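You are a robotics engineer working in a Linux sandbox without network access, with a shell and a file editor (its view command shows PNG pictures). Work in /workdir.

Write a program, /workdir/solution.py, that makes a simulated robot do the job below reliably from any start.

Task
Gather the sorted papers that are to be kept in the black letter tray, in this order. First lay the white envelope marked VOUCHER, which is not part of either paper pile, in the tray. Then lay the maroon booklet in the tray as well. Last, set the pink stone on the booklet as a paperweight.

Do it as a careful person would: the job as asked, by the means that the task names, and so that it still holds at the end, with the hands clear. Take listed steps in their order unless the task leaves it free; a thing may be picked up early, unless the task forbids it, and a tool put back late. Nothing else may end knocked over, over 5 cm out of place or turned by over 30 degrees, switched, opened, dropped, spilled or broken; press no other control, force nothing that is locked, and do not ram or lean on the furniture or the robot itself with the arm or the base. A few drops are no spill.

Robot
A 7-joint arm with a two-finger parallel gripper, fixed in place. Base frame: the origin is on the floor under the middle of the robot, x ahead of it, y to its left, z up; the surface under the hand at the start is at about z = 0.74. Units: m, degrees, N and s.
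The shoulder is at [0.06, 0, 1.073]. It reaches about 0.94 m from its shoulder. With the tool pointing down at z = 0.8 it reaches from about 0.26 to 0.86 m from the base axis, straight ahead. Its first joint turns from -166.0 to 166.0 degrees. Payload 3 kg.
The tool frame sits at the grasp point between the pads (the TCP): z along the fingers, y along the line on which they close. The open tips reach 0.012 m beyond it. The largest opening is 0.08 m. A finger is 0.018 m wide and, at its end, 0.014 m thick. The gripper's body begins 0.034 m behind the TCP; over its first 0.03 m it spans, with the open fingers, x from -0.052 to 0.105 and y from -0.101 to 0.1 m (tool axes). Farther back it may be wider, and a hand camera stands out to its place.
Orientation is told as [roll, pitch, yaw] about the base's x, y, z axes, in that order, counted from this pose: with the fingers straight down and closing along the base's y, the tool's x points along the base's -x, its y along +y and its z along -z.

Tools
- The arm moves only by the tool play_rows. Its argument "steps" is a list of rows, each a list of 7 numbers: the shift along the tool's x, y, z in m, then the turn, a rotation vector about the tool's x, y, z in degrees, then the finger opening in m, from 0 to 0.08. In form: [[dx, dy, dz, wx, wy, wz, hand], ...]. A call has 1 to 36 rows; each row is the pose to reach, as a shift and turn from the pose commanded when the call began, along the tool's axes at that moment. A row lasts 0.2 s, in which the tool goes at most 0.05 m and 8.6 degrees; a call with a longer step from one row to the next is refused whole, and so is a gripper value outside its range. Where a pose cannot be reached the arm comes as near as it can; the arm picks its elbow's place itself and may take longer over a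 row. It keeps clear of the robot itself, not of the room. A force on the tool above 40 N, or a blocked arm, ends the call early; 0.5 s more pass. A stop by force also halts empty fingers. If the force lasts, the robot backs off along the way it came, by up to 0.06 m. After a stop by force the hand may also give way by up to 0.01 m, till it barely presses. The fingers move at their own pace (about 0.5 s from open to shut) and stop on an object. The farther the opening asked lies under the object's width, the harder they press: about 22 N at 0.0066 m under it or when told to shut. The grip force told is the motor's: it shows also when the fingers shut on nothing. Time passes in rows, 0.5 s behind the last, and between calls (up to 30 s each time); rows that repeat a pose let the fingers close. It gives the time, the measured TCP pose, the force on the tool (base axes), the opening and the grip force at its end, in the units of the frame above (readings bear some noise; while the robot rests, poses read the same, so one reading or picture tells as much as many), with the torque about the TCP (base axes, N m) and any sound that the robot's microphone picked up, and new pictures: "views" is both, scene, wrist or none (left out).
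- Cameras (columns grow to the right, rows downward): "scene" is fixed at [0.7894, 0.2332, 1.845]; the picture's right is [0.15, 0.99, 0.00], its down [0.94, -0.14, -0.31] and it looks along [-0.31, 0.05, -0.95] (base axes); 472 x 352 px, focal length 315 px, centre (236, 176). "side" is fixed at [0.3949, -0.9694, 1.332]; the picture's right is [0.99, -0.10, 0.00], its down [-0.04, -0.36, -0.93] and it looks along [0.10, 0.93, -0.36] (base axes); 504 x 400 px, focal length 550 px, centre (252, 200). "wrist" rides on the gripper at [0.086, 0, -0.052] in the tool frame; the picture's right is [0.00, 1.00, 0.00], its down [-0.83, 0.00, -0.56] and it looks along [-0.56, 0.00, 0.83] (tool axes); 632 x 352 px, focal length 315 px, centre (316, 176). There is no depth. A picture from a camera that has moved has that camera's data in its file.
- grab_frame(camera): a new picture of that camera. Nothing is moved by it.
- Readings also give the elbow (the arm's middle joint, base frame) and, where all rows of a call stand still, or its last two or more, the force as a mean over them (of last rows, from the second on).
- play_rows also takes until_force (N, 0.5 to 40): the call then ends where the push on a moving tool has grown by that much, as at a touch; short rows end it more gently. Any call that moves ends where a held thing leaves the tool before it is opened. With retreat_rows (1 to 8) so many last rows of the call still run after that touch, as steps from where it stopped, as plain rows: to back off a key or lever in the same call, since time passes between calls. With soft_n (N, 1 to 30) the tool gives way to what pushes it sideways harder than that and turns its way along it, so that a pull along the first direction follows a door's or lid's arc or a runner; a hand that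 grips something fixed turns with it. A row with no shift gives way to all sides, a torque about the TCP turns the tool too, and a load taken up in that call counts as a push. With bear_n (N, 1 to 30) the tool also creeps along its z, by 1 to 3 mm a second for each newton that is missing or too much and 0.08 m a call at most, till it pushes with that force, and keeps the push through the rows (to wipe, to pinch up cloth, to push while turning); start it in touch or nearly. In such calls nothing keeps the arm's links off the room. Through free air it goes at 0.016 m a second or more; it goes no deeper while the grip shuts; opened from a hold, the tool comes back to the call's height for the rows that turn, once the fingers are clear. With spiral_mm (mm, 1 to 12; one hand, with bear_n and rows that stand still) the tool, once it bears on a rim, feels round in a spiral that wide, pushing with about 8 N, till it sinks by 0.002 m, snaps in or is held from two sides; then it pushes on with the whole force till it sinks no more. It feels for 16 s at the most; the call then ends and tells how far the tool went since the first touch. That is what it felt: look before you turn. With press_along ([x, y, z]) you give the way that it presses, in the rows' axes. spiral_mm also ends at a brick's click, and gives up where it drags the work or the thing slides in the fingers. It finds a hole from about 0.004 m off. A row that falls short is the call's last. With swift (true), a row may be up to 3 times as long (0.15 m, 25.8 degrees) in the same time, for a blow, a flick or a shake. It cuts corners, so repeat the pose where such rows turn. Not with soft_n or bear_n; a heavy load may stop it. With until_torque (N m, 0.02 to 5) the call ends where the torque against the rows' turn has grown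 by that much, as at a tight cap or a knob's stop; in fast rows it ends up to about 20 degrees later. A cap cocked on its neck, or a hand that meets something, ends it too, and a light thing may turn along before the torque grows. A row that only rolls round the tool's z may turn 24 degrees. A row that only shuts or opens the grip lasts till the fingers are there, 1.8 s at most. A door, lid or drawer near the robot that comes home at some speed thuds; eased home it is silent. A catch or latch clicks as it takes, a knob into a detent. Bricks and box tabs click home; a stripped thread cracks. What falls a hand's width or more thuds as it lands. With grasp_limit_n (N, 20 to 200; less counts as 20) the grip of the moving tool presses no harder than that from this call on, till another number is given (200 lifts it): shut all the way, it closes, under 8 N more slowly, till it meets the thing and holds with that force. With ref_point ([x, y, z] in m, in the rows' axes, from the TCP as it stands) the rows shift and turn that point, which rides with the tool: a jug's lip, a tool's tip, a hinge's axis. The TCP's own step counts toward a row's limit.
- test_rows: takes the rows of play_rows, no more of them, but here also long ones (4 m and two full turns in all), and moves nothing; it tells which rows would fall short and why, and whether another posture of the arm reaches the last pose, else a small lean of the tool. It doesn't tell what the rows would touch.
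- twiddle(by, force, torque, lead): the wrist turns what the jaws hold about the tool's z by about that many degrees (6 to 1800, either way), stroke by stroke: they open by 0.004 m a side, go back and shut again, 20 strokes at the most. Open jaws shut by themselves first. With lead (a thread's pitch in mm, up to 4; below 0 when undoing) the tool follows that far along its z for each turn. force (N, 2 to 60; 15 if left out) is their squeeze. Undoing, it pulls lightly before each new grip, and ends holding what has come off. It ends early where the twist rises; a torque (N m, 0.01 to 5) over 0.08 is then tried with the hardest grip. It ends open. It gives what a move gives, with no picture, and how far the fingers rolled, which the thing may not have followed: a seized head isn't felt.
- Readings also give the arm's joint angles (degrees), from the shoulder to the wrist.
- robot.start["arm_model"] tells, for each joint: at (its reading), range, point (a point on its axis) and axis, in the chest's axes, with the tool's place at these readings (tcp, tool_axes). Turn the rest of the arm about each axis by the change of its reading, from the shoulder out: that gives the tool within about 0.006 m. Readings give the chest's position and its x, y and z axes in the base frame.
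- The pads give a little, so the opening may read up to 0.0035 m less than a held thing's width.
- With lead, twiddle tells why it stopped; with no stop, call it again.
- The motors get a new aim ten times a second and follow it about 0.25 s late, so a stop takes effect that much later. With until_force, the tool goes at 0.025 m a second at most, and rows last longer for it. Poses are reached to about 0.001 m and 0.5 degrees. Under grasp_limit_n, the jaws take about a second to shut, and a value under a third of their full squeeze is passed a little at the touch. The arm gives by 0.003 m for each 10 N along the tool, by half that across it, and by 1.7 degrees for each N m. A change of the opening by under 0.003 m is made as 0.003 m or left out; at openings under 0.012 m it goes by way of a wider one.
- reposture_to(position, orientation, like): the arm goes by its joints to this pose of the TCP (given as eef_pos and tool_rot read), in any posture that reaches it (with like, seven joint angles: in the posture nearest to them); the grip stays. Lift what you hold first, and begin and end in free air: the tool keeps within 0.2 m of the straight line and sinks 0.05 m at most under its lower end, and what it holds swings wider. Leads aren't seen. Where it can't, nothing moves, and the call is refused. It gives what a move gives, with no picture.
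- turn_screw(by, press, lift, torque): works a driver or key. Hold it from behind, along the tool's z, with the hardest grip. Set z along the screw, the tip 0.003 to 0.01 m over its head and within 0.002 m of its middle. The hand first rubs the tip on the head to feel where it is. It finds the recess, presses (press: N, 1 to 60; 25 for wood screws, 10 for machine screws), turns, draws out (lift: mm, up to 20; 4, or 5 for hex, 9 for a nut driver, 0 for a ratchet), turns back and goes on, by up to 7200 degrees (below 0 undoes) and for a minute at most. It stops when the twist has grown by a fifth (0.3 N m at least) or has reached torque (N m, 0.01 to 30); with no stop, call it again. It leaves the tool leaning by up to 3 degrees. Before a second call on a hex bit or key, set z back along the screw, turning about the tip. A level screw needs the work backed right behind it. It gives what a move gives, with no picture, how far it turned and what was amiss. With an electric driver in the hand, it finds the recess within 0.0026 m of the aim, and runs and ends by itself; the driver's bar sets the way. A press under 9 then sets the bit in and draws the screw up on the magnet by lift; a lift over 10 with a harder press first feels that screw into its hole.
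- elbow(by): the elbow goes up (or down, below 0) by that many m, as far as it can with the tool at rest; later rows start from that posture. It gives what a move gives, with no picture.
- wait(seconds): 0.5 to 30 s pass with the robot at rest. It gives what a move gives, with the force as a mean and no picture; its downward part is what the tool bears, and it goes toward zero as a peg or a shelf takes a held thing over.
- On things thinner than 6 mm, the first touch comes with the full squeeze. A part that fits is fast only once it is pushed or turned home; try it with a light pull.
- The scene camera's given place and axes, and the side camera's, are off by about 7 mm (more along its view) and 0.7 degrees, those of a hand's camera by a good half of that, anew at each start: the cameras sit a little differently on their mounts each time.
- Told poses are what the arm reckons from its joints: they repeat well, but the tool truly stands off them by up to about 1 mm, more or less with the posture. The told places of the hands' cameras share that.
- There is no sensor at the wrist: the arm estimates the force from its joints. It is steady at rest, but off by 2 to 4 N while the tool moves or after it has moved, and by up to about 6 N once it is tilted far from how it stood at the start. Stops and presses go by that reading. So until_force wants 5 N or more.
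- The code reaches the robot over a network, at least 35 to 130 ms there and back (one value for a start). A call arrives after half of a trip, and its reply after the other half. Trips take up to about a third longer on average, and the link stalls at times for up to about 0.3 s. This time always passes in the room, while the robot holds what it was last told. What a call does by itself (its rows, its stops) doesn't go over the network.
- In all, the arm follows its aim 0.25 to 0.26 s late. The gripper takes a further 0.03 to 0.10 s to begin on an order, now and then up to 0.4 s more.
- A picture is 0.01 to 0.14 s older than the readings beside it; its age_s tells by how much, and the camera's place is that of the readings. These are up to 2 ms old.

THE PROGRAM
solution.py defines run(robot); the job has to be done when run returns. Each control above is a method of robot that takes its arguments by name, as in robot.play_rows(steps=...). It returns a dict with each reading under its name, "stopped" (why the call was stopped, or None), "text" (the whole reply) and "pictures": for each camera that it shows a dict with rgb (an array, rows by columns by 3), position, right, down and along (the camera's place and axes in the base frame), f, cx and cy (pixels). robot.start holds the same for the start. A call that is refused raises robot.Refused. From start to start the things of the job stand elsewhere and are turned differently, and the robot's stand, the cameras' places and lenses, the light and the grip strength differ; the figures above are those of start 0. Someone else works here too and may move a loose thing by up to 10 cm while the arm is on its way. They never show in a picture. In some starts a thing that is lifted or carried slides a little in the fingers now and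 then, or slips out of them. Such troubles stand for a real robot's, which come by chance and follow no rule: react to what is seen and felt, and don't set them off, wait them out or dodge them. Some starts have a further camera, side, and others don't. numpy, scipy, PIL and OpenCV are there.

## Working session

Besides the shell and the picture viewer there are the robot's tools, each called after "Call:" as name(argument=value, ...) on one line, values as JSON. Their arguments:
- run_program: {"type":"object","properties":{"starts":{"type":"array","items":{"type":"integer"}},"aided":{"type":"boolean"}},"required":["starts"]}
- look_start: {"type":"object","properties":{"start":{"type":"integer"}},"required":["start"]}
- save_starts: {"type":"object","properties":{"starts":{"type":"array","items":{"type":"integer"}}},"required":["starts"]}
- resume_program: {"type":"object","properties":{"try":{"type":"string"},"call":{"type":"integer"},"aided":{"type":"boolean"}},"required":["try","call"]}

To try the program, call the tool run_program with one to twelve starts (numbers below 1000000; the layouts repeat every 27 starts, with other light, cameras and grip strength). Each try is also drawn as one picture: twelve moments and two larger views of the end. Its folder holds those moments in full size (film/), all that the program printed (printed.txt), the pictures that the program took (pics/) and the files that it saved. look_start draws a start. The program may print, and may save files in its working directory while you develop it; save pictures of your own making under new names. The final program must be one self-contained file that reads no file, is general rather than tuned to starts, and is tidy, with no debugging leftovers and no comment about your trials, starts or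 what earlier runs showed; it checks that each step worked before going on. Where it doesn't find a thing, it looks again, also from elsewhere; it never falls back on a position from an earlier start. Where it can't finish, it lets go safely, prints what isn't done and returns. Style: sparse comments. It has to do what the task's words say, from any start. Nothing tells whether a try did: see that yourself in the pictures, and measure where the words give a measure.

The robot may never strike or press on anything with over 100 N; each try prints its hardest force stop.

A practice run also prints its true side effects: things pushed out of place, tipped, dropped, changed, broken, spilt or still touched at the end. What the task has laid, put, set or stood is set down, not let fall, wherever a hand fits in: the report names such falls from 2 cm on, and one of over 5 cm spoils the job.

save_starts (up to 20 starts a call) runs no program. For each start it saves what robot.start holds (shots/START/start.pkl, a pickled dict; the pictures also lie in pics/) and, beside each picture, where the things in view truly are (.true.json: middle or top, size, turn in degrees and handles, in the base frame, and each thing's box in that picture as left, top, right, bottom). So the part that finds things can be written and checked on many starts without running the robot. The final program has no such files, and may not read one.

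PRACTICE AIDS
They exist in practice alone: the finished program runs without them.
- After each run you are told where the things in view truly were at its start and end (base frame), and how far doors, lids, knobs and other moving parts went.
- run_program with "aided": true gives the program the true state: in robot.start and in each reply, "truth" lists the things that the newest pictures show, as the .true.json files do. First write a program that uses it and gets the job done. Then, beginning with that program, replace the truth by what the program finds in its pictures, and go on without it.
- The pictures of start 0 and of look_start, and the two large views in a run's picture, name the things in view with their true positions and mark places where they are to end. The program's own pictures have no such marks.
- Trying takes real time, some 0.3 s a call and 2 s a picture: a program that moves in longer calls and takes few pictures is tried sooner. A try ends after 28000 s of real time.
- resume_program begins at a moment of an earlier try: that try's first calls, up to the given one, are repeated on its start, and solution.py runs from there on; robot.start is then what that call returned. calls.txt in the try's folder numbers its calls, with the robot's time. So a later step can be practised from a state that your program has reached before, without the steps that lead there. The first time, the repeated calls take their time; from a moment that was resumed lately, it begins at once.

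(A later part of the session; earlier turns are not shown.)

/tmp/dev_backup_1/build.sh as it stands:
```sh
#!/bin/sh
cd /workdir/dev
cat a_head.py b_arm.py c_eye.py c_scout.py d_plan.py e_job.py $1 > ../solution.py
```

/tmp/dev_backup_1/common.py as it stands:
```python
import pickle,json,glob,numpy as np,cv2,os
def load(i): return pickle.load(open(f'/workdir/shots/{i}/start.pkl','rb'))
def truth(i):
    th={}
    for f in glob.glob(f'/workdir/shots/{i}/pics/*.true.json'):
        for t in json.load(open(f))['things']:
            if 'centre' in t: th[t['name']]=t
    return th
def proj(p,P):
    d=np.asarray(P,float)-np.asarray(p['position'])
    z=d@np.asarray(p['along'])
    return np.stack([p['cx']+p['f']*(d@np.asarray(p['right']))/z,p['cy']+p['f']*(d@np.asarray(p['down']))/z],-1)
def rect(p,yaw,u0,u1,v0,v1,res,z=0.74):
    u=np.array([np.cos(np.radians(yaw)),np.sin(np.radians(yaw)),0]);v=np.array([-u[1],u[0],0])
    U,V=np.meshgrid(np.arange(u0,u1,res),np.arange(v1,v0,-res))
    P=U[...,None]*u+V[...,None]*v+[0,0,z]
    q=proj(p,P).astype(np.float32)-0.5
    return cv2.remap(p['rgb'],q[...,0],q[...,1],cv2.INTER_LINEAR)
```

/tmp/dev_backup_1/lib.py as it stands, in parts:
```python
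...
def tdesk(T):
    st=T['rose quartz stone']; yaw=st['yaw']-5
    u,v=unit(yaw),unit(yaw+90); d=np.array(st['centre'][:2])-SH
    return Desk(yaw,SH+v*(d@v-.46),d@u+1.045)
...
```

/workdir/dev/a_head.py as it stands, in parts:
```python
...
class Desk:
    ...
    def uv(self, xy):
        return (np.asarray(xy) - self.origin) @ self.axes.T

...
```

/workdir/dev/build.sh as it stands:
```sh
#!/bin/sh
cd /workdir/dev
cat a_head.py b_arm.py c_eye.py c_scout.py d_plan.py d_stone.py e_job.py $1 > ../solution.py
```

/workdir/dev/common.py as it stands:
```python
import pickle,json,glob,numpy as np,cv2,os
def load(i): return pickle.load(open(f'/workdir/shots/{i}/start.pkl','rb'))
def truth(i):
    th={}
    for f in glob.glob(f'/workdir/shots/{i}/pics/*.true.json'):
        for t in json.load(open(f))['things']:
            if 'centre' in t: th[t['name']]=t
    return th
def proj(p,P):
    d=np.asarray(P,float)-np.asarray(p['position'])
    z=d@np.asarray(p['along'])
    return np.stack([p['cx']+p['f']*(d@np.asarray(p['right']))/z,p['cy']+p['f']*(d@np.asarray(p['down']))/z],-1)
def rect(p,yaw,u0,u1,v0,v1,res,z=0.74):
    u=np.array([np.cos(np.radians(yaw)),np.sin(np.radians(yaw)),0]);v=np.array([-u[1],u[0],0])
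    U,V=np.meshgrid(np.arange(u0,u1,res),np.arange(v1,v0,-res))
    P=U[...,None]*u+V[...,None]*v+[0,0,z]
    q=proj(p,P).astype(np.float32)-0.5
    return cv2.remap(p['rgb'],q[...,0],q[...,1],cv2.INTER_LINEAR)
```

```bash
cd /workdir/dev && cat e_job.py f_trace.py x_end.py sum.py lib.py t_right.py show.py
```

```text
class Job:
    def __init__(self, robot):
        self.arm = Arm(robot)
        self.scout = Scout(robot, self.arm)
        self.todo = ['the envelope is not in the tray', 'the booklet is not in the tray',
                     'the stone is not on the booklet']

    def do(self):
        self.scout.survey()
        for paper in (ENVELOPE, BOOKLET):
            self.file(paper)
            self.todo.pop(0)
        self.weigh_down()
        self.todo.pop(0)

    def file(self, paper):
        scout, desk = self.scout, self.scout.desk
        other = BOOKLET if paper is ENVELOPE else ENVELOPE
        for _ in range(40):
            spot = scout.find(paper)
            if scout.in_tray(outline(paper, *spot)):
                return
            if self.graspable(paper, spot):
                depth = self.take(paper, spot)
                if depth:
                    self.deliver(paper, depth)
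                continue
            planner = Planner(self.arm, desk, scout.tray)
            others = [outline(other, *scout.spots[other])] if paper is ENVELOPE else []
            route = planner.route(paper, spot, others)
            if route:
                place, turn, goal = route
                if place is not None:
                    self.stroke(planner, paper, place)
                elif turn:
                    self.stroke(planner, paper, spot.centre, turn)
                else:
                    short = 0.008 if norm(goal - spot.centre) > 0.04 else 0.0
                    self.stroke(planner, paper, goal + short * desk.axes[1])
                continue
            place = planner.parking(paper, spot, other, scout.find(other)) if others else None
            if place is None:
                raise GiveUp(f'there is no free way to slide the {paper.name} to the edge')
            self.stroke(planner, other, place)
            scout.find(other)
        raise GiveUp(f'the {paper.name} could not be moved')

    def stroke(self, planner, paper, goal, turn=0.0):
        """Presses the fingertips on a paper and drags it to the goal, or turns it in place."""
        arm, scout = self.arm, self.scout
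        spot = scout.spots[paper]
        twist = np.clip(turn * (1.4 if paper is ENVELOPE else 1.05), -60, 60)
        press = planner.press(paper, spot, goal, bool(turn), twist)
        if press is None:
            raise GiveUp(f'the {paper.name} is out of reach')
        if not arm.travel(pose(press.at, HOVER_Z, press.yaw, pitch=press.pitch), press.grip):
            return
        if not scout.still_there(paper):
            return
        top = DESK_Z + paper.thick + TIP
        arm.move(arm.raised(top + 0.014))
        arm.move(arm.raised(top - 0.008), step=0.005, until_force=6)
        bear = dict(bear_n=14 if turn else 10, press_along=(axes_of(arm.pose).T @ [0, 0, -1]).tolist())
        arm.play([arm.pose] * 4, **bear)
        start = arm.pose
        if turn:
            # A paper only turns with the fingers while it also slides.
            rows = 6 * int(np.ceil(abs(twist) / 11))
            yaws = start[5] + twist * np.arange(1, rows + 1) / rows
            sway = WIGGLE * np.sin(np.arange(1, rows + 1) * np.pi / 3)
            arm.play([pose(start[:2] + s * unit(yaw), start[2], yaw) for s, yaw in zip(sway, yaws)], **bear)
        else:
            arm.move(start + np.r_[goal - spot.centre, 0, 0, 0, 0], step=0.012, **bear)
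        scout.spots[paper] = Spot(spot.centre + arm.pose[:2] - start[:2], spot.angle)
        arm.move(arm.raised(start[2] + 0.01), arm.raised(HOVER_Z))

    def overhang(self, paper, spot):
        return paper.width / 2 - self.scout.desk.uv(spot.centre)[1]

    def graspable(self, paper, spot):
        desk = self.scout.desk
        return (abs(wrap(spot.angle - desk.yaw, 180)) < SQUARE
                and self.overhang(paper, spot) > paper.overhang - 0.005
                and 0.35 < desk.uv(spot.centre)[0] < desk.end - 0.09)

    def take(self, paper, spot):
        """Pinches the overhanging side with a level hand and lifts. Gives the grip's depth, or None."""
        arm, scout = self.arm, self.scout
        yaw = scout.desk.yaw + wrap(spot.angle - scout.desk.yaw, 180)
        inward = unit(yaw + 90)
        depth = min(self.overhang(paper, spot) - TIP - 0.007, 0.018)
        at = spot.centre - (paper.width / 2 - depth) * inward
        before = at - 0.06 * inward
        z = DESK_Z + paper.thick / 2 + 0.0005
        if not arm.move(pose(before, z + 0.16, yaw, 45), grip=0.04) or not scout.still_there(paper):
            return None
        if not arm.move(pose(before, z + 0.06, yaw, 90), pose(before, z, yaw, 90)):
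            return None
        arm.move(pose(at, z, yaw, 90), step=0.01, until_force=8)
        arm.play([arm.pose] * 2, grip=0.0)
        if arm.width < HELD:
            arm.play([arm.pose] * 2, grip=0.04)
            arm.move(pose(before, z, yaw, 90), pose(before, z + 0.16, yaw, 45), step=0.02)
            return None
        arm.move(pose(at, z + 0.02, yaw, 90), pose(at + 0.02 * inward, z + 0.09, yaw, 45),
                 pose(at + 0.13 * inward, z + 0.10, yaw, 45), step=0.02, spin=5)
        scout.spots[paper] = Spot(arm.pose[:2], spot.angle)
        return depth if arm.width > HELD else None

    def deliver(self, paper, depth):
        """Lays the held paper in the tray, or back on the desk if something is in the way."""
        arm, scout, tray = self.arm, self.scout, self.scout.tray
        home, home_yaw = arm.pose[:2] - 0.06 * unit(arm.pose[5] + 90), arm.pose[5]
        yaw = scout.desk.yaw + 135 + wrap(tray.angle - 90 - scout.desk.yaw - 135, 180)
        floor = DESK_Z + TRAY_FLOOR + (ENVELOPE.thick if paper is BOOKLET else 0)
        if not self.lay(paper, depth, tray.centre - 0.005 * unit(yaw + 90), yaw, floor):
            if arm.width > HELD:
                self.lay(paper, depth, home, home_yaw, DESK_Z)
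            last = scout.spots[paper]
            scout.find_tray()

    def lay(self, paper, depth, near_edge, yaw, floor):
        """Stands the far edge on the floor and lets the near edge down on the lower finger."""
        arm, spots = self.arm, self.scout.spots
        ahead, lean = unit(yaw + 90), np.sqrt(0.5)
        reach = paper.width - depth
        at = near_edge + (paper.width - reach * lean) * ahead
        z = floor + 0.002 + reach * lean
        arrived = (arm.move(arm.raised(CARRY_Z), pose(at, CARRY_Z, yaw, 45), step=0.03, spin=6)
                   and arm.width > HELD)
        if arrived:
            arm.move(pose(at, z, yaw, 45), step=0.01, until_force=6)
        spots[paper] = Spot(arm.pose[:2], arm.pose[5])
        if not arrived or arm.pose[2] > z + 0.015:
            return False
        for grip in (0.02, 0.05, OPEN):
            arm.play([arm.pose] * 2, grip=grip)
        at = near_edge + ((OPEN / 2 - TIP) * lean + 0.004) * ahead
        z = floor + 0.007 + (TIP + OPEN / 2 + 0.014) * lean
        arm.move(pose(at, z, yaw, 45), step=0.005, until_force=8)
        at = at - 0.016 * ahead
        arm.move(pose(at, z, yaw, 45), step=0.004, until_force=8)
        arm.move(pose(at, CARRY_Z, yaw, 45))
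        spots[paper] = Spot(near_edge + paper.width / 2 * ahead, yaw)
        return True

    def weigh_down(self):
        """Sets the stone on the booklet. If it has fallen over, it is first stood up on the bare desk."""
        scout, placed = self.scout, False
        for attempt in range(16):
            booklet = scout.find(BOOKLET)
            if not scout.in_tray(outline(BOOKLET, *booklet)):
                raise GiveUp('the booklet has left the tray')
            stone = scout.find_stone()
            ready = tilt(stone.axes) == 0 or attempt > 11
            if placed and ready and beyond(stone.centre[:2], booklet, BOOKLET.length, BOOKLET.width) < -0.03:
                return
            if ready:
                target = lift(booklet.centre, DESK_Z + TRAY_FLOOR + ENVELOPE.thick + BOOKLET.thick)
            else:
                target = lift(Planner(self.arm, scout.desk, scout.tray).bare_place(), DESK_Z)
            placed = self.move_stone(stone, target) and ready
            scout.find_tray()
        raise GiveUp('the stone could not be set on the booklet')

    def move_stone(self, stone, target):
        arm, scout = self.arm, self.scout
        planner = StonePlanner(arm, scout.tray)
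        plan = planner.plan(stone, target)
        if plan is None:
            self.drag_stone(stone, planner.way_out(stone))
            return False
        pick, put = plan
        if not arm.travel(arm.backed(0.08, pick), OPEN) or not scout.stone_still_there():
            return False
        arm.move(arm.backed(0.05, pick), step=0.02)
        if not arm.feel(pick, 0.005, 0.008):
            arm.move(arm.backed(0.08, pick), step=0.02)
            if scout.stone_still_there():
                self.drag_stone(stone, unit(heading(target - stone.centre)))
            return False
        if arm.stopped:
            arm.move(arm.backed(0.001))
        arm.play([arm.pose] * 2, grip=0.0)
        placed = arm.width > 0.04 and self.carry_stone(put)
        if not placed and arm.width > 0.04:
            self.carry_stone(pick)
        scout.stone = Stone(arm.pose[:3], stone.axes)
        arm.play([arm.pose] * 3, grip=OPEN)
        arm.move(arm.backed(0.07), step=0.015)
        return placed

    def carry_stone(self, goal):
        """Brings the held stone down by touch at a pose. False if it was lost or something is in the way."""
        arm = self.arm
        z = max(arm.pose[2], goal[2]) + 0.025
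        if norm(goal[:2] - arm.pose[:2]) > 0.05:
            z = max(z, DESK_Z + TRAY_HEIGHT + 0.055)
        return (arm.move(arm.raised(z), step=0.015)
                and arm.move(np.r_[goal[:2], z, goal[3:]], step=0.025, spin=6)
                and arm.feel(goal - [0, 0, 0.01, 0, 0, 0], 0.008, 0.03) and arm.width > 0.04)

    def drag_stone(self, stone, way):
        """Draws a stone that lies too close to something into the open, with the fingertips on its top."""
        arm = self.arm
        xy = stone.centre[:2]
        top = stone.centre[2] + (STONE_SHAPE @ stone.axes[2]).max() + TIP
        yaw = arm.bearing(xy) + 45 + wrap(heading(way) - arm.bearing(xy) - 45, 180)
        if arm.travel(pose(xy, top + 0.03, yaw), 0.0):
            arm.feel(arm.raised(top - 0.02), 0.005, 0.025)
            arm.play([arm.pose] * 4, bear_n=8)
            arm.move(arm.pose + np.r_[0.03 * way, 0, 0, 0, 0], step=0.005, bear_n=8)
            arm.move(arm.raised(top + 0.03), step=0.015)

    def let_go(self):
        arm = self.arm
        if arm.grip == 0 and arm.width > HELD:
            arm.move(arm.raised(DESK_Z + 0.02), step=0.01, until_force=6)
        arm.play([arm.pose] * 3, grip=OPEN)
        arm.move(arm.raised(max(arm.pose[2], LOOK_Z)), step=0.02)


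def run(robot):
    job = Job(robot)
    try:
        job.do()
    except (GiveUp, robot.Refused) as reason:
        job.let_go()
        print(f'Not done ({reason}):', '; '.join(job.todo))


# ---- development tracing (not part of the final file) ----
import pickle, inspect, traceback
LOG = open('log.txt', 'w')
np.set_printoptions(suppress=True, linewidth=200, precision=3)
def log(*a):
    print('  ' * len(STACK), *a, file=LOG, flush=True)
STACK, REC, T, JOB = [], [], {}, []
NAMES = {'voucher envelope': 'envelope', 'maroon booklet': 'booklet', 'letter tray': 'tray', 'rose quartz stone': 'stone'}

class Spy:
    def __init__(self, robot):
        self._r, self.start, self.Refused, self.n, self.last = robot, robot.start, robot.Refused, 0, robot.start
        self.note(robot.start, 'start')
    def note(self, r, name):
        for t in r.get('truth') or []:
            if 'centre' in t:
                old = T.get(t['name'])
                if old and t['name'] in NAMES and (norm(np.array(old['centre']) - t['centre']) > 0.003 or t.get('tilt') != old.get('tilt')):
                    log('~', NAMES[t['name']], np.subtract(t['centre'], old['centre']), round(wrap(t['yaw'] - old['yaw'])), 'z', t['centre'][2], 'tilt', t.get('tilt'), '#%d' % self.n)
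                T[t['name']] = t
            elif t['name'] == 'letter tray':
                T['traytop'] = t
        if name != 'grab_frame': self.last = r
        if r.get('stopped') and 'grown' not in r['stopped'] and not ('until' in self.kw and '40 N' not in r['stopped']): log('STOP', '#%d' % self.n, r['stopped'][:150])
        if 'sound' in r.get('text', '').lower() or 'thud' in r.get('text', ''): log('SOUND', [l for l in r['text'].split('\n') if 'sound' in l.lower() or 'thud' in l])
        for cam, p in (r.get('pictures') or {}).items():
            REC.append(dict(tag=STACK[-1] if STACK else 'start', stack=list(STACK), cam=cam, pic=p, T=dict(T), n=self.n, mount=JOB[0].scout.mount if JOB else None,
                            seen=[t['name'] for t in r.get('truth') or []], reply={k: v for k, v in self.last.items() if k not in ('pictures', 'truth')}))
    kw = ''
    def __getattr__(self, name):
        def call(**kw):
            self.kw = ' '.join(kw)
            r = getattr(self._r, name)(**kw); self.n += 1
            self.note(r, name)
            return r
        return call

def tspot(n):
    if n == 'tray': t = T.get('traytop'); return t and Spot(np.array(t['top'][:2]), t['yaw'] + 270)
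    t = T.get({v: k for k, v in NAMES.items()}[n])
    return t and Spot(np.array(t['centre'][:3 if n == 'stone' else 2]), t['yaw'] + (0 if n == 'envelope' else 90))

def show(x):
    d = JOB[0].scout.desk
    if isinstance(x, Paper): return x.name
    if isinstance(x, Stone): return f'{d.uv(x.centre[:2])} foot {foot(x):.3f} tilt {tilt(x.axes):.0f}'
    if isinstance(x, Spot): return f'{d.uv(x.centre[:2])} {wrap(x.angle - d.yaw, 180):.0f}'
    if isinstance(x, np.ndarray) and len(x) == 2: return str(d.uv(x))
    if isinstance(x, (float, np.floating)): return f'{x:.3f}'
    return '' if isinstance(x, Planner) else str(x)

def trace(cls, name, enter=False):
    f = getattr(cls, name)
    def g(self, *a):
        if enter: log(name, *map(show, a))
        STACK.append(name); n0 = len(REC)
        try: r = f(self, *a)
        finally: STACK.pop()
        arm, extra = JOB[0].arm, ''
        if name.startswith('find'):
            t = tspot(a[0].name if a else name[5:])
            if t and name == 'find_stone': extra = f"err {(1000 * (r.centre - r.axes @ [.003, 0, -.003] - t.centre)).round(1)} {tilt(r.axes) - T['rose quartz stone']['tilt']:.0f}"
            elif t: extra = f'err {(1000 * (r.centre - t.centre)).round(1)} {wrap(r.angle - t.angle, 360 if name == "find_tray" else 180):.1f}'
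            extra += f' pics {len(REC) - n0}'
        if name == 'calibrate': extra = f'{self.mount[:3] * 1000} {np.degrees(self.mount[3:])} pics {len(REC) - n0}'
        if name == 'survey' and 'rose quartz stone' in T:
            st = T['rose quartz stone']; extra = f"desk yaw {self.desk.yaw:.2f} stone uv {self.desk.uv(st['centre'][:2]) - [self.desk.end, 0]}"
        if name in ('take', 'lay', 'move_stone', 'carry_stone'): extra = f'w {arm.width} q {arm.joints.round()}'
        if not (name.endswith('still_there') and r) and not (name == 'stroke'): log(name, *([] if enter else map(show, a[:1])), '->', show(r), extra, '#%d' % arm.robot.n)
        return r
    setattr(cls, name, g)
for n in ('survey', 'calibrate', 'find', 'find_tray', 'find_stone', 'still_there', 'stone_still_there'): trace(Scout, n)
for n in ('take', 'lay', 'move_stone', 'carry_stone', 'drag_stone', 'let_go'): trace(Job, n)
trace(Job, 'stroke', True)
_plan = StonePlanner.plan
def plan(self, *a):
    r = _plan(self, *a); log('plan', r and r[0], r and r[1]); return r
StonePlanner.plan = plan
_feel = Arm.feel
def feel(self, goal, *a):
    n = self.robot.n; r = _feel(self, goal, *a); log('feel', r, (1000 * (self.pose - goal)[:3]).round(), 'calls', self.robot.n - n, self.force, bool(self.stopped)); return r
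Arm.feel = feel
_do = Job.do
def do(self):
    JOB.append(self); _do(self)
Job.do = do
_run = run
def run(robot):
    try: _run(Spy(robot))
    finally: pickle.dump(REC, open('rec.pkl', 'wb'))

def do(self):
    JOB.append(self)
    self.arm.play([self.arm.pose] * 3, grip=OPEN); self.arm.move(self.arm.raised(HIGH_Z))
    self.scout.survey(); self.weigh_down()
Job.do = do
import sys,glob,re,numpy as np
for d in sorted(glob.glob(sys.argv[1]),key=lambda d:(d.split('_')[0],int(d.split('start')[-1]))):
    L=open(d+'/log.txt').read().split('\n'); errs=[]; out=[]; cal=False; last=''
    for l in L:
        t=l.strip()
        if t.startswith('calibrate'): cal=True; out.append('cal '+' '.join(t.split()[3:-1]))
        m=re.search(r'err \[(.*)\] (\S+) pics (\d+)',t)
        if m and cal:
            e=np.array(m[1].split(),float)
            if t.startswith('find '):
                errs.append([np.linalg.norm(e),abs(float(m[2]))])
                if int(m[3])>2 or errs[-1][0]>4: out.append(t)
            else: out.append(f"{t.split()[0][5:]} {e} {m[2]} p{m[3]}")
        elif t.startswith('find') and not m and cal and 0: out.append(t)
        if t.startswith('survey'): out.append(' '.join(t.split()[4:-1]))
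        if t.startswith(('STOP','SOUND','still_there','let_go')) or '-> None w' in t or '-> False' in t: out.append('\n     '+t[:170]+'\n    ')
        if t.startswith('~ tray'): out.append('\n     '+t+'\n    ')
        if t.startswith('~'): last=t
    n=sum(l.strip().startswith('stroke') for l in L)
    print(d.split('/')[-1],'strokes',n,'maxerr',np.max(errs,0).round(1) if errs else '',' | '.join(re.sub(' +',' ',o) for o in out), open(d+'/printed.txt').read().strip()[:300])
import pickle,glob,sys,time,numpy as np
np.set_printoptions(suppress=True,linewidth=200,precision=3)
sys.path.insert(0,'/workdir/dev')
from common import load,truth
exec(open('/workdir/dev/a_head.py').read()+open('/workdir/dev/c_eye.py').read())
SH=np.array([.06,0.])
def tdesk(T):
    st=T['rose quartz stone']; yaw=st['yaw']-5
    u,v=unit(yaw),unit(yaw+90); d=np.array(st['centre'][:2])-SH
    return Desk(yaw,SH+v*(d@v-.46),d@u+1.045)
def tspot(T,n):
    if n=='tray': return Spot(np.array(T['traytop']['top'][:2]),T['traytop']['yaw']+90)
    t=T[{'envelope':'voucher envelope','booklet':'maroon booklet','tray':'letter tray'}[n]]
    return Spot(np.array(t['centre'][:2]),t['yaw']+(0 if n=='envelope' else 90))
def recs(pat='runs/0*/rec.pkl'):
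    for f in sorted(glob.glob('/workdir/'+pat)): yield f.split('/')[-2],pickle.load(open(f,'rb'))
def mk(r): return View(r['pic'],r['reply'].get('gripper_width',.08) if r['cam']=='wrist' else None)
from lib import *
exec(open('b_arm.py').read()+open('d_stone.py').read())
from scipy.spatial import ConvexHull
arm=Arm.__new__(Arm); arm.shoulder=SH; arm.shoulder_z=1.073
H=ConvexHull(STONE_SHAPE); Nf=H.equations[:,:3]; hf=-H.equations[:,3]
def settle(A):
    d=-A[2].copy()
    for k in range(3000):
        v=STONE_SHAPE[(STONE_SHAPE@d).argmax()]; d-=0.1*(v-d*(v@d)); d/=norm(d)
    f=(Nf@d).argmax()
    return Rotation.align_vectors([[0,0,-1]],[A@Nf[f]])[0].as_matrix()@A,f
P=StonePlanner(arm,Spot(np.array([.33,.35]),140.))
def at(xy,z,A): return Stone(lift(xy,z-(STONE_SHAPE@A[2]).min()),A)
for xy,yaw in (([.312,.817],50),([.312,.746],50),([.383,.746],50),([.347,.782],50),([.698,.307],5),([.749,.407],5),([.35,.711],50),([.312,.746],230),([.312,.746],120)):
    t0=time.time(); r=P.plan(at(xy,.775,Rotation.from_euler('z',yaw,degrees=True).as_matrix()),np.array([.30,.31,.75]),False); print(r,round(time.time()-t0,1))
seen={}
for A in Rotation.random(150,random_state=2).as_matrix():
    A,f=settle(A); k=round(tilt(A)); seen.setdefault(k,[A,0]); seen[k][1]+=1
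for k,(A,n) in sorted(seen.items()):
    out=[]
    for it in range(6):
        if tilt(A)<10: break
        s=at([.55,0.0],.74,A); t0=time.time(); r=P.plan(s,np.array([.55,0,.74]),True)
        if r is None: out.append('none'); break
        B=axes_of(r[1])@axes_of(r[0]).T@A; A,f=settle(B); w=np.ptp(STONE_SHAPE@s.axes.T@axes_of(r[0])[:,1])
        out.append(f'{r[0][3:5]}{r[1][3:5]} w{w*1000:.0f} {tilt(B):.0f}->{tilt(A):.0f} ({time.time()-t0:.1f}s)')
    print(k,n,' | '.join(out))
import sys,pickle,cv2,numpy as np,glob
# show.py out ncols scale tag[:cam][:k] runs...
out=sys.argv[1];n=int(sys.argv[2]);sc=float(sys.argv[3]);spec=sys.argv[4].split(':')
ims=[]
for d in sys.argv[5:]:
    rec=pickle.load(open(d+'/rec.pkl','rb'))
    rs=[(i,r) for i,r in enumerate(rec) if (spec[0]=='*' or r['tag'] in spec[0].split(',')) and (len(spec)<2 or r['cam']==spec[1])]
    if len(spec)>2: rs=[rs[int(k)] for k in spec[2].split(',') if int(k)<len(rs)]
    for i,r in rs:
        im=cv2.resize(r['pic']['rgb'][:,:,::-1],None,fx=sc,fy=sc,interpolation=cv2.INTER_AREA)
        cv2.putText(im,f"{d.split('/')[-1]} {i} {r['tag']}",(3,14),0,0.45,(0,255,0),1); ims.append(im)
h=max(i.shape[0] for i in ims);w=max(i.shape[1] for i in ims)
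ims=[cv2.copyMakeBorder(i,0,h-i.shape[0],0,w-i.shape[1],0) for i in ims]
while len(ims)%n: ims.append(ims[0]*0)
cv2.imwrite(out,np.vstack([np.hstack(ims[k:k+n]) for k in range(0,len(ims),n)]))
```

```bash
cd /workdir && dev/build.sh f_trace.py && ls runs | tail -8 && ls runs/020* && cat runs/019*/log.txt | cut -c1-170 | head -70
```

```text
016_start58
017_start58
017_start59
017_start60
017_start61
018_start61
019_start48
020_start61
calls.txt
film
film.png
log.txt
pics
printed.txt
rec.pkl
solution.py
 STOP #0 stopped in row 19: the held thing left the tool; the commanded pose is now the measured one
 ~ stone [0.    0.003 0.   ] 3 z 0.772 tilt 128 #1
     find booklet -> [0.083 0.095] -7 err [1.7 1.1] -0.3 pics 2 #13
   calibrate -> None [ 2.729 -2.82  -3.332] [0.107 0.188 0.097] pics 6 #21
   find_tray -> [0.086 0.156] 84 err [0.3 1.3] 0.5 pics 13 #45
 survey -> None desk yaw -44.95 stone uv [-0.725  0.195] #45
 find booklet -> [0.08  0.091] -7 err [-2.8  0.2] -0.1 pics 1 #47
 find_stone -> [0.019 0.19 ] foot 0.739 tilt 129 err [-0.9 -3.8 -5.4] 1 pics 6 #58
   plan [  0.422   0.33    0.773   0.     40.    -10.204] [  0.188   0.523   0.783  20.    -20.    -10.204]
   feel True [-0. -0.  0.] calls 1 [ 1.9 -0.9  4.3] False
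   ~ stone [-0.001 -0.003  0.   ] -1 z 0.772 tilt 127 #64
     ~ stone [0.    0.    0.085] 0 z 0.857 tilt 128 #65
     ~ stone [-0.229  0.194 -0.001] 66 z 0.856 tilt 73 #66
     ~ stone [ 0.     0.    -0.077] 0 z 0.779 tilt 73 #67
     feel True [-0.  0.  9.] calls 1 [ 0.6 -0.1 -4. ] True
   carry_stone [  0.188   0.523   0.783  20.    -20.    -10.204] -> True w 0.0643 q [121.  39. -39. 139.  -2.  -7. 101.] #67
   ~ stone [ 0.025 -0.015 -0.007] -61 z 0.772 tilt 93 #68
   ~ stone [ 0.012  0.016 -0.004] -21 z 0.768 tilt 128 #69
 move_stone [0.019 0.19 ] foot 0.739 tilt 129 -> True w 0.08 q [135.  28. -54. 145. -20.  -1. 116.] #69
 find_tray -> [0.084 0.157] 83 err [-0.8  2.9] -0.6 pics 1 #74
 find booklet -> [0.081 0.091] -7 err [-2.8 -0.1] -0.1 pics 1 #76
 find_stone -> [-0.254  0.189] foot 0.733 tilt 129 err [ 0.2 -3.1 -8. ] 1 pics 2 #81
   plan [  0.226   0.523   0.765  15.    -20.    154.473] [  0.188   0.524   0.782 -20.     40.    154.473]
   feel True [3. 1. 5.] calls 1 [ 0.3 -3.9  5. ] True
     ~ stone [ 0.    -0.001  0.035] 1 z 0.803 tilt 128 #89
     ~ stone [-0.037  0.003  0.001] 88 z 0.804 tilt 64 #90
     ~ stone [ 0.    -0.001 -0.023] 0 z 0.781 tilt 64 #91
     feel True [-0.  1. 13.] calls 1 [ 1.7  0.4 -1.8] True
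   carry_stone [  0.188   0.524   0.782 -20.     40.    154.473] -> True w 0.0648 q [119.  37. -35. 126. -54.  30. -22.] #91
   ~ stone [ 0.043 -0.002 -0.011] -104 z 0.77 tilt 111 #92
 move_stone [-0.254  0.189] foot 0.733 tilt 129 -> True w 0.0798 q [123.  28. -33. 129. -52.  39. -24.] #93
 find_tray -> [0.083 0.157] 84 err [-1.2  4.3] -0.4 pics 1 #99
 find booklet -> [0.08 0.09] -7 err [-3.2 -0.2] 0.1 pics 1 #101
 find_stone -> [-0.249  0.194] foot 0.733 tilt 110 err [ 1.  -3.2 -8. ] -1 pics 2 #106
   plan [  0.235   0.52    0.767   5.     40.    -11.18 ] [  0.188   0.522   0.786  20.    -20.    -11.18 ]
   stone_still_there -> False  #109
 move_stone [-0.249  0.194] foot 0.733 tilt 110 -> False w 0.0798 q [ 68.  31. -12. 116.  54.  61.  30.] #109
 find_tray -> [0.085 0.156] 83 err [-0.2  2. ] -0.9 pics 1 #112
 find booklet -> [0.08 0.09] -7 err [-3.3 -0.3] 0.0 pics 1 #114
 find_stone -> [-0.253  0.198] foot 0.732 tilt 112 err [ 1.1  2.  -8.5] 1 pics 2 #120
   plan [  0.235   0.526   0.767   0.     40.    -17.02 ] [  0.188   0.522   0.786  20.    -20.    -17.02 ]
   stone_still_there -> False  #124
 move_stone [-0.253  0.198] foot 0.732 tilt 112 -> False w 0.0798 q [ 48.  31.   9. 115.  42.  55.  42.] #124
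 find_tray -> [0.083 0.159] 84 err [0.6 5.4] -0.2 pics 1 #127
 find booklet -> [0.08 0.09] -7 err [-3.5 -0.3] -0.1 pics 1 #129
 find_stone -> [-0.252  0.198] foot 0.733 tilt 113 err [ 1.5  1.5 -7.9] 2 pics 2 #134
   plan [  0.235   0.526   0.767   0.     40.    -17.073] [  0.188   0.522   0.786  20.    -20.    -17.073]
   feel True [ 2. -0.  3.] calls 1 [ 0.7 -2.1  3.1] True
   ~ stone [0.001 0.003 0.   ] 7 z 0.77 tilt 114 #142
     ~ stone [0.    0.    0.089] 0 z 0.859 tilt 114 #143
     ~ stone [-0.048 -0.002 -0.003] 108 z 0.856 tilt 62 #144
     ~ stone [ 0.002 -0.001 -0.074] -1 z 0.782 tilt 63 #145
     feel True [ 1. -0. 10.] calls 1 [ 0.  -0.5 -1.8] True
   carry_stone [  0.188   0.522   0.786  20.    -20.    -17.073] -> True w 0.0653 q [125.  39. -41. 138.   2.  -2. 105.] #145
   ~ stone [ 0.02  -0.005 -0.01 ] 46 z 0.772 tilt 85 #146
 move_stone [-0.252  0.198] foot 0.733 tilt 113 -> True w 0.08 q [129.  34. -46. 140. -12.   0. 116.] #147
 find_tray -> [0.083 0.158] 84 err [-0.6  4.2] -0.4 pics 2 #152
 find booklet -> [0.08  0.091] -7 err [-3.1  0.3] 0.0 pics 1 #154
   STOP #183 stopped in row 3: the arm was blocked (hand on something outside); the commanded pose is now the measured one
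   STOP #187 stopped in row 2: the arm was blocked; the commanded pose is now the measured one
   STOP #204 stopped in row 3: the arm was blocked; the commanded pose is now the measured one
   STOP #252 stopped in row 3: the arm was blocked; the commanded pose is now the measured one
   STOP #271 stopped in row 17: the arm was blocked (hand on something outside); the commanded pose is now the measured one
   STOP #273 stopped in row 2: the arm was blocked; the commanded pose is now the measured one
   STOP #307 stopped in row 2: the arm was blocked; the commanded pose is now the measured one
   STOP #308 the arm was blocked (hand on something outside); the commanded pose is now the measured one
   STOP #333 stopped in row 3: the arm was blocked; the commanded pose is now the measured one
   STOP #334 the arm was blocked; the commanded pose is now the measured one
   STOP #337 stopped in row 2: the arm was blocked; the commanded pose is now the measured one
   STOP #356 stopped in row 3: the arm was blocked; the commanded pose is now the measured one
```

View /workdir/start0/pics/000_scene.png

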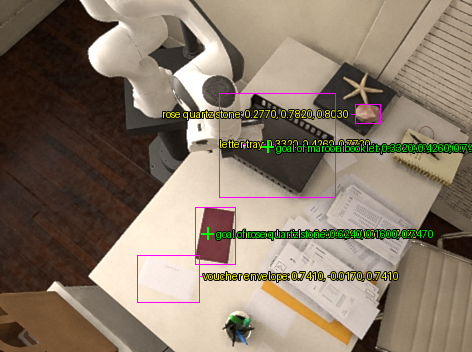

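View /workdir/start0/pics/000_side.png

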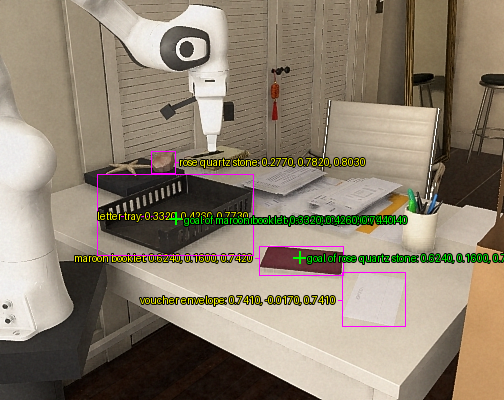

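```bash
cd /workdir && head -c 1500 runs/019_start48/calls.txt; echo; sed -n '350,360p' runs/019_start48/calls.txt | cut -c1-300; cat > dev/q.py <<'E'
from lib import *
rec=pickle.load(open('/workdir/runs/019_start48/rec.pkl','rb'))
d=tdesk(rec[0]['T']) 
r0=pickle.load(open('/workdir/runs/012_start48/rec.pkl','rb'))
d=tdesk(r0[0]['T']); print(d.yaw,d.origin,d.end, d.end-1.22)
for i,r in enumerate(rec):
    if r['n']>150 and r['cam']=='wrist':
        p=r['reply']
        print(i,r['n'],r['tag'],d.uv(p['eef_pos'][:2]),round(p['eef_pos'][2],3),np.round(p['tool_rot']),'elb',d.uv(p['elbow'][:2]),np.round(p['joint angles']),(p['stopped'] or '')[:40])
E
cd dev && python3 q.py | head -70
```

```text
1 2.5 s play_rows
2 2.6 s grab_frame
3 2.7 s grab_frame
4 5.1 s play_rows
5 5.2 s grab_frame
6 5.2 s grab_frame
7 8.1 s play_rows
8 8.2 s grab_frame
9 10.5 s play_rows
10 10.5 s grab_frame
11 13.0 s play_rows
12 13.1 s grab_frame
13 15.5 s play_rows
14 15.5 s grab_frame
15 18.3 s play_rows
16 18.4 s grab_frame
17 19.0 s grab_frame
18 23.1 s play_rows
19 23.1 s grab_frame
20 25.2 s reposture_to
21 28.4 s play_rows
22 28.5 s grab_frame
23 30.6 s play_rows
24 30.7 s grab_frame
25 33.7 s play_rows
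26 33.7 s grab_frame
27 34.9 s play_rows
28 36.5 s play_rows
29 37.8 s play_rows
30 41.2 s play_rows
31 42.5 s play_rows
32 44.7 s play_rows
33 44.8 s grab_frame
34 46.6 s play_rows
35 46.7 s grab_frame
36 52.3 s play_rows
37 53.7 s play_rows
38 53.7 s grab_frame
39 55.0 s play_rows
40 56.5 s play_rows
41 57.9 s play_rows
42 60.4 s play_rows
43 61.9 s play_rows
44 67.1 s play_rows
45 68.5 s play_rows
46 68.6 s grab_frame
47 71.6 s play_rows
48 71.7 s grab_frame
49 72.9 s play_rows
50 74.4 s play_rows
51 75.8 s play_rows
52 78.7 s play_rows
53 80.1 s play_rows
54 82.0 s play_rows
55 82.1 s grab_frame
56 84.9 s play_rows
57 84.9 s grab_frame
58 86.2 s play_rows
59 87.8 s play_rows
60 89.2 s play_rows
61 92.3 s play_rows
62 93.7 s play_rows
63 97.1 s play_rows
64 97.1 s grab_frame
65 100.7 s play_rows
66 100.8 s grab_frame
67 102.0 s play_rows
68 103.5 s play_rows
69 104.9 s play_rows
70 106.3 s play_rows
71 107.6 s play_rows
72 111.0 s play_rows
73 111.0 s grab_frame
74 114.8 s play_rows

350 561.2 s grab_frame
351 562.2 s play_rows
352 562.3 s grab_frame
353 563.9 s play_rows
354 564.9 s reposture_to
355 565.7 s play_rows
356 565.7 s grab_frame
357 566.6 s play_rows
358 567.4 s reposture_to
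359 568.6 s play_rows
360 568.6 s grab_frame
-45.0 [0.269 0.209] 0.7458938315580904 -0.47410616844190956
50 151 find_tray [0.065 0.072] 1.139 [ 0. 10. 35.] elb [-0.049 -0.356] [ 20. -28.  13. 134.   5.  83.  -6.] 
51 152 find_tray [0.065 0.072] 1.139 [ 0. 10. 35.] elb [-0.049 -0.356] [ 20. -28.  13. 134.   5.  83.  -6.] 
52 154 find [0.074 0.069] 0.95 [ 0. 10. 33.] elb [-0.02  -0.287] [ 18. -14.  15. 152.   5.  52.  -4.] 
53 156 find_stone [-0.359  0.14 ] 0.92 [  0.  32. 106.] elb [-0.103 -0.071] [ 58.  37.  36.  94. -27.  89.  -3.] 
54 159 find_stone [-0.302  0.246] 0.92 [  0.  32. 106.] elb [-0.156 -0.08 ] [ 82.  40.  -5.  80. -11.  88. -25.] 
55 161 find_stone [-0.353  0.187] 0.92 [ -0.  32. 104.] elb [-0.17  -0.105] [ 88.  37.  -4.  86.  -8.  88. -18.] 
56 163 find_stone [-0.313  0.257] 0.92 [  0.  32. 104.] elb [-0.163 -0.07 ] [ 82.  44.  -5.  74. -10.  91. -24.] 
57 165 find_stone [-0.37   0.179] 0.921 [ -0.  32. 104.] elb [-0.177 -0.105] [ 89.  38.  -4.  83.  -8.  89. -16.] 
58 167 find_stone [-0.31   0.281] 0.92 [  0.  32. 104.] elb [-0.165 -0.056] [ 81.  48.  -6.  66. -10.  94. -26.] 
59 169 find_stone [-0.226  0.158] 0.92 [   0.   32. -121.] elb [-0.038 -0.188] [ 71.   6.  -9. 142. -87.   1. -90.] 
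60 171 find_stone [-0.285  0.142] 0.919 [   0.   32. -121.] elb [-0.055 -0.19 ] [ 75.   7.  -3. 141. -80.   7. -89.] 
61 174 find_stone [-0.215  0.058] 1.05 [-0. -0. 76.] elb [ 0.018 -0.333] [ 74. -22.   2. 145.   1.  57.  -0.] 
62 176 find_stone [-0.344  0.145] 0.92 [  0.  32. 104.] elb [-0.146 -0.117] [ 83.  30.   4.  96. -11.  84. -13.] 
63 178 find_stone [-0.283  0.249] 0.921 [  0.  32. 104.] elb [-0.137 -0.072] [ 76.  39.   1.  83. -15.  88. -23.] 
64 180 find_stone [-0.351  0.19 ] 0.921 [ -0.  32. 104.] elb [-0.156 -0.091] [ 81.  37.   4.  85. -13.  89. -15.] 
65 182 find_stone [-0.311  0.258] 0.92 [  0.  32. 104.] elb [-0.152 -0.063] [ 78.  44.   1.  74. -13.  92. -22.] 
66 186 find_stone [-0.371  0.178] 0.92 [  0.  32. 104.] elb [-0.178 -0.105] [ 89.  38.  -4.  83.  -7.  89. -16.] 
67 190 find_stone [-0.314  0.279] 0.92 [  0.  32. 104.] elb [-0.17  -0.059] [ 83.  49.  -8.  66.  -8.  94. -27.] 
68 192 find_stone [-0.227  0.155] 0.92 [   0.   32. -121.] elb [-0.038 -0.19 ] [ 72.   6.  -9. 143. -88.   1. -89.] 
69 194 find_stone [-0.284  0.14 ] 0.919 [   0.   32. -121.] elb [-0.055 -0.191] [ 75.   7.  -4. 141. -80.   6. -89.] 
71 197 find_stone [-0.182  0.15 ] 0.921 [  -0.   32. -123.] elb [-0.024 -0.198] [ 67.   3. -11. 144. -98.  -1. -82.] 
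72 199 find_stone [-0.299  0.124] 0.92 [   0.   32. -123.] elb [-0.056 -0.198] [ 75.   6.  -1. 142. -80.   9. -86.] 
73 201 find_stone [-0.361  0.189] 0.92 [  0.  32. 105.] elb [-0.164 -0.094] [ 83.  38.   2.  83. -11.  89. -16.] 
74 203 find_stone [-0.32   0.258] 0.92 [  0.  32. 105.] elb [-0.157 -0.064] [ 79.  45.   0.  73. -13.  92. -22.] 
75 207 find_stone [-0.372  0.178] 0.92 [  0.  32. 104.] elb [-0.177 -0.105] [ 89.  38.  -4.  83.  -7.  89. -16.] 
76 209 find_stone [-0.316  0.279] 0.919 [  0.  32. 104.] elb [-0.167 -0.057] [ 81.  49.  -5.  66. -10.  94. -26.] 
77 211 find_stone [-0.226  0.158] 0.921 [  -0.   32. -121.] elb [-0.038 -0.188] [ 72.   6.  -9. 142. -87.   1. -90.] 
78 213 find_stone [-0.286  0.141] 0.919 [   0.   32. -121.] elb [-0.055 -0.19 ] [ 75.   7.  -4. 141. -80.   6. -89.] 
79 217 find_stone [0.493 0.098] 1.051 [ 0.  0. -6.] elb [ 0.127 -0.194] [ -6.  15.  -0. 101.   0.  64.  -0.] 
80 219 find_stone [0.294 0.078] 1.049 [-0.  0.  7.] elb [ 0.008 -0.275] [  1. -11.   6. 134.   1.  57.  -1.] 
81 221 find_stone [0.112 0.057] 1.05 [ 0. -0. 27.] elb [-0.064 -0.367] [ 14. -31.  13. 152.   8.  59.  -6.] 
82 223 find_stone [-0.052  0.053] 1.05 [ 0. -0. 54.] elb [-0.06  -0.411] [ 31. -36.  22. 154.  14.  61. -12.] 
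83 225 find_stone [-0.335  0.145] 0.919 [ -0.  32. 104.] elb [-0.088 -0.071] [ 54.  35.  38.  97. -27.  88.  -2.] 
84 228 find_stone [-0.272  0.247] 0.92 [  0.  32. 104.] elb [-0.148 -0.085] [ 83.  38.  -8.  85. -10.  86. -26.] 
85 230 find_stone [-0.348  0.19 ] 0.92 [ -0.  32. 104.] elb [-0.172 -0.106] [ 89.  37.  -6.  86.  -7.  88. -18.] 
86 232 find_stone [-0.306  0.258] 0.92 [  0.  32. 103.] elb [-0.164 -0.072] [ 83.  44.  -7.  75.  -9.  91. -24.] 
87 234 find_stone [-0.371  0.18 ] 0.919 [ -0.  32. 103.] elb [-0.181 -0.106] [ 90.  39.  -6.  83.  -6.  89. -16.] 
88 236 find_stone [-0.315  0.281] 0.92 [  0.  32. 104.] elb [-0.17  -0.057] [ 82.  49.  -7.  65.  -9.  95. -26.] 
89 238 find_stone [-0.225  0.156] 0.921 [  -0.   32. -122.] elb [-0.038 -0.19 ] [ 73.   6. -11. 142. -90.   1. -87.] 
90 240 find_stone [-0.283  0.142] 0.919 [   0.   32. -121.] elb [-0.056 -0.191] [ 77.   7.  -6. 141. -81.   6. -88.] 
91 243 find_stone [-0.226  0.069] 1.051 [ 0. -0. 77.] elb [ 0.015 -0.317] [ 78. -19.  -1. 142.  -0.  57.   0.] 
92 245 find_stone [-0.342  0.143] 0.92 [ -0.  32. 104.] elb [-0.15  -0.123] [ 86.  30.   1.  97. -10.  84. -14.] 
93 247 find_stone [-0.282  0.247] 0.919 [  0.  32. 105.] elb [-0.141 -0.077] [ 78.  38.  -2.  83. -13.  87. -24.] 
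94 249 find_stone [-0.35   0.189] 0.92 [ -0.  32. 104.] elb [-0.162 -0.099] [ 85.  37.  -0.  86. -10.  88. -16.] 
95 251 find_stone [-0.309  0.257] 0.92 [  0.  32. 104.] elb [-0.156 -0.067] [ 80.  43.  -2.  75. -12.  91. -23.] 
96 255 find_stone [-0.372  0.179] 0.92 [ -0.  32. 104.] elb [-0.18  -0.106] [ 90.  38.  -5.  83.  -7.  89. -16.] 
97 257 find_stone [-0.314  0.28 ] 0.921 [  0.  32. 104.] elb [-0.168 -0.058] [ 82.  49.  -6.  66.  -9.  95. -26.] 
98 259 find_stone [-0.226  0.157] 0.92 [   0.   32. -121.] elb [-0.039 -0.189] [ 72.   6. -10. 142. -87.   1. -89.] 
99 261 find_stone [-0.284  0.142] 0.919 [   0.   32. -121.] elb [-0.056 -0.191] [ 76.   7.  -5. 141. -80.   6. -89.] 
101 264 find_stone [-0.184  0.147] 0.92 [  -0.   32. -122.] elb [-0.024 -0.198] [  68.    3.  -11.  144. -101.   -1.  -80.] 
102 266 find_stone [-0.301  0.12 ] 0.92 [   0.   32. -122.] elb [-0.056 -0.2  ] [ 76.   5.  -1. 142. -80.   9. -85.] 
103 268 find_stone [-0.213  0.116] 0.92 [  -0.   32. -121.] elb [-0.026 -0.213] [  69.    1.   -7.  147. -100.    1.  -78.] 
104 270 find_stone [-0.29   0.096] 0.92 [   0.   32. -120.] elb [-0.047 -0.214] [ 75.   2.   0. 146. -85.   8. -82.] 
105 275 find_stone [-0.355  0.152] 0.92 [ -0.  32. 138.] elb [-0.16  -0.152] [ 95.  26.  -5. 104. -22.  73. -37.] 
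106 277 find_stone [-0.321  0.272] 0.92 [ -0.  32. 105.] elb [-0.173 -0.064] [ 84.  48.  -8.  68.  -8.  94. -26.] 
107 279 find_stone [-0.224  0.157] 0.919 [   0.   32. -121.] elb [-0.039 -0.189] [ 74.   6. -12. 142. -88.   1. -89.] 
108 281 find_stone [-0.283  0.143] 0.92 [   0.   32. -121.] elb [-0.056 -0.19 ] [ 78.   7.  -7. 141. -79.   6. -90.] 
109 284 find_stone [0.419 0.239] 1.05 [0. 0. 7.] elb [ 0.083 -0.097] [ 35.  29. -35.  88.  17.  69. -10.] 
110 287 find_stone [0.301 0.314] 1.049 [ 0.  0. 19.] elb [ 0.098 -0.114] [15. 25.  5. 88. -2. 68.  1.] 
111 289 find_stone [0.125 0.333] 1.05 [-0. -0. 34.] elb [ 0.048 -0.131] [23. 17. 12. 99. -4. 64.  3.] 
112 291 find_stone [-0.059  0.332] 1.051 [-0. -0. 50.] elb [ 0.007 -0.132] [ 33.  16.  20. 101.  -6.  64.   4.] 
113 293 find_stone [-0.246  0.338] 1.05 [-0.  0. 66.] elb [-0.037 -0.089] [ 46.  26.  26.  88. -12.  69.   7.] 
115 298 find_stone [-0.183  0.152] 0.92 [  -0.   32. -123.] elb [-0.019 -0.195] [ 51.   4.   6. 144. -98.  -0. -83.] 
116 300 find_stone [-0.3    0.127] 0.919 [   0.   32. -123.] elb [-0.05  -0.191] [ 59.   6.  15. 141. -81.  11. -85.] 
117 302 find_stone [-0.361  0.188] 0.92 [  0.  32. 104.] elb [-0.148 -0.08 ] [ 75.  39.  13.  83. -17.  90. -12.] 
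118 304 find_stone [-0.321  0.257] 0.92 [  0.  32. 105.] elb [-0.143 -0.053] [ 72.  45.  10.  72. -19.  94. -19.] 
119 306 find_stone [-0.372  0.179] 0.92 [ -0.  32. 104.] elb [-0.153 -0.085] [ 77.  39.  12.  83. -16.  91. -11.] 
120 310 find_stone [-0.314  0.281] 0.921 [  0.  32. 104.] elb [-0.157 -0.048] [ 77.  49.   2.  65. -15.  96. -23.] 
121 312 find_stone [-0.317  0.179] 0.919 [  0.  32. 104.] elb [-0.136 -0.103] [ 79.  32.   5.  94. -14.  84. -16.] 
```

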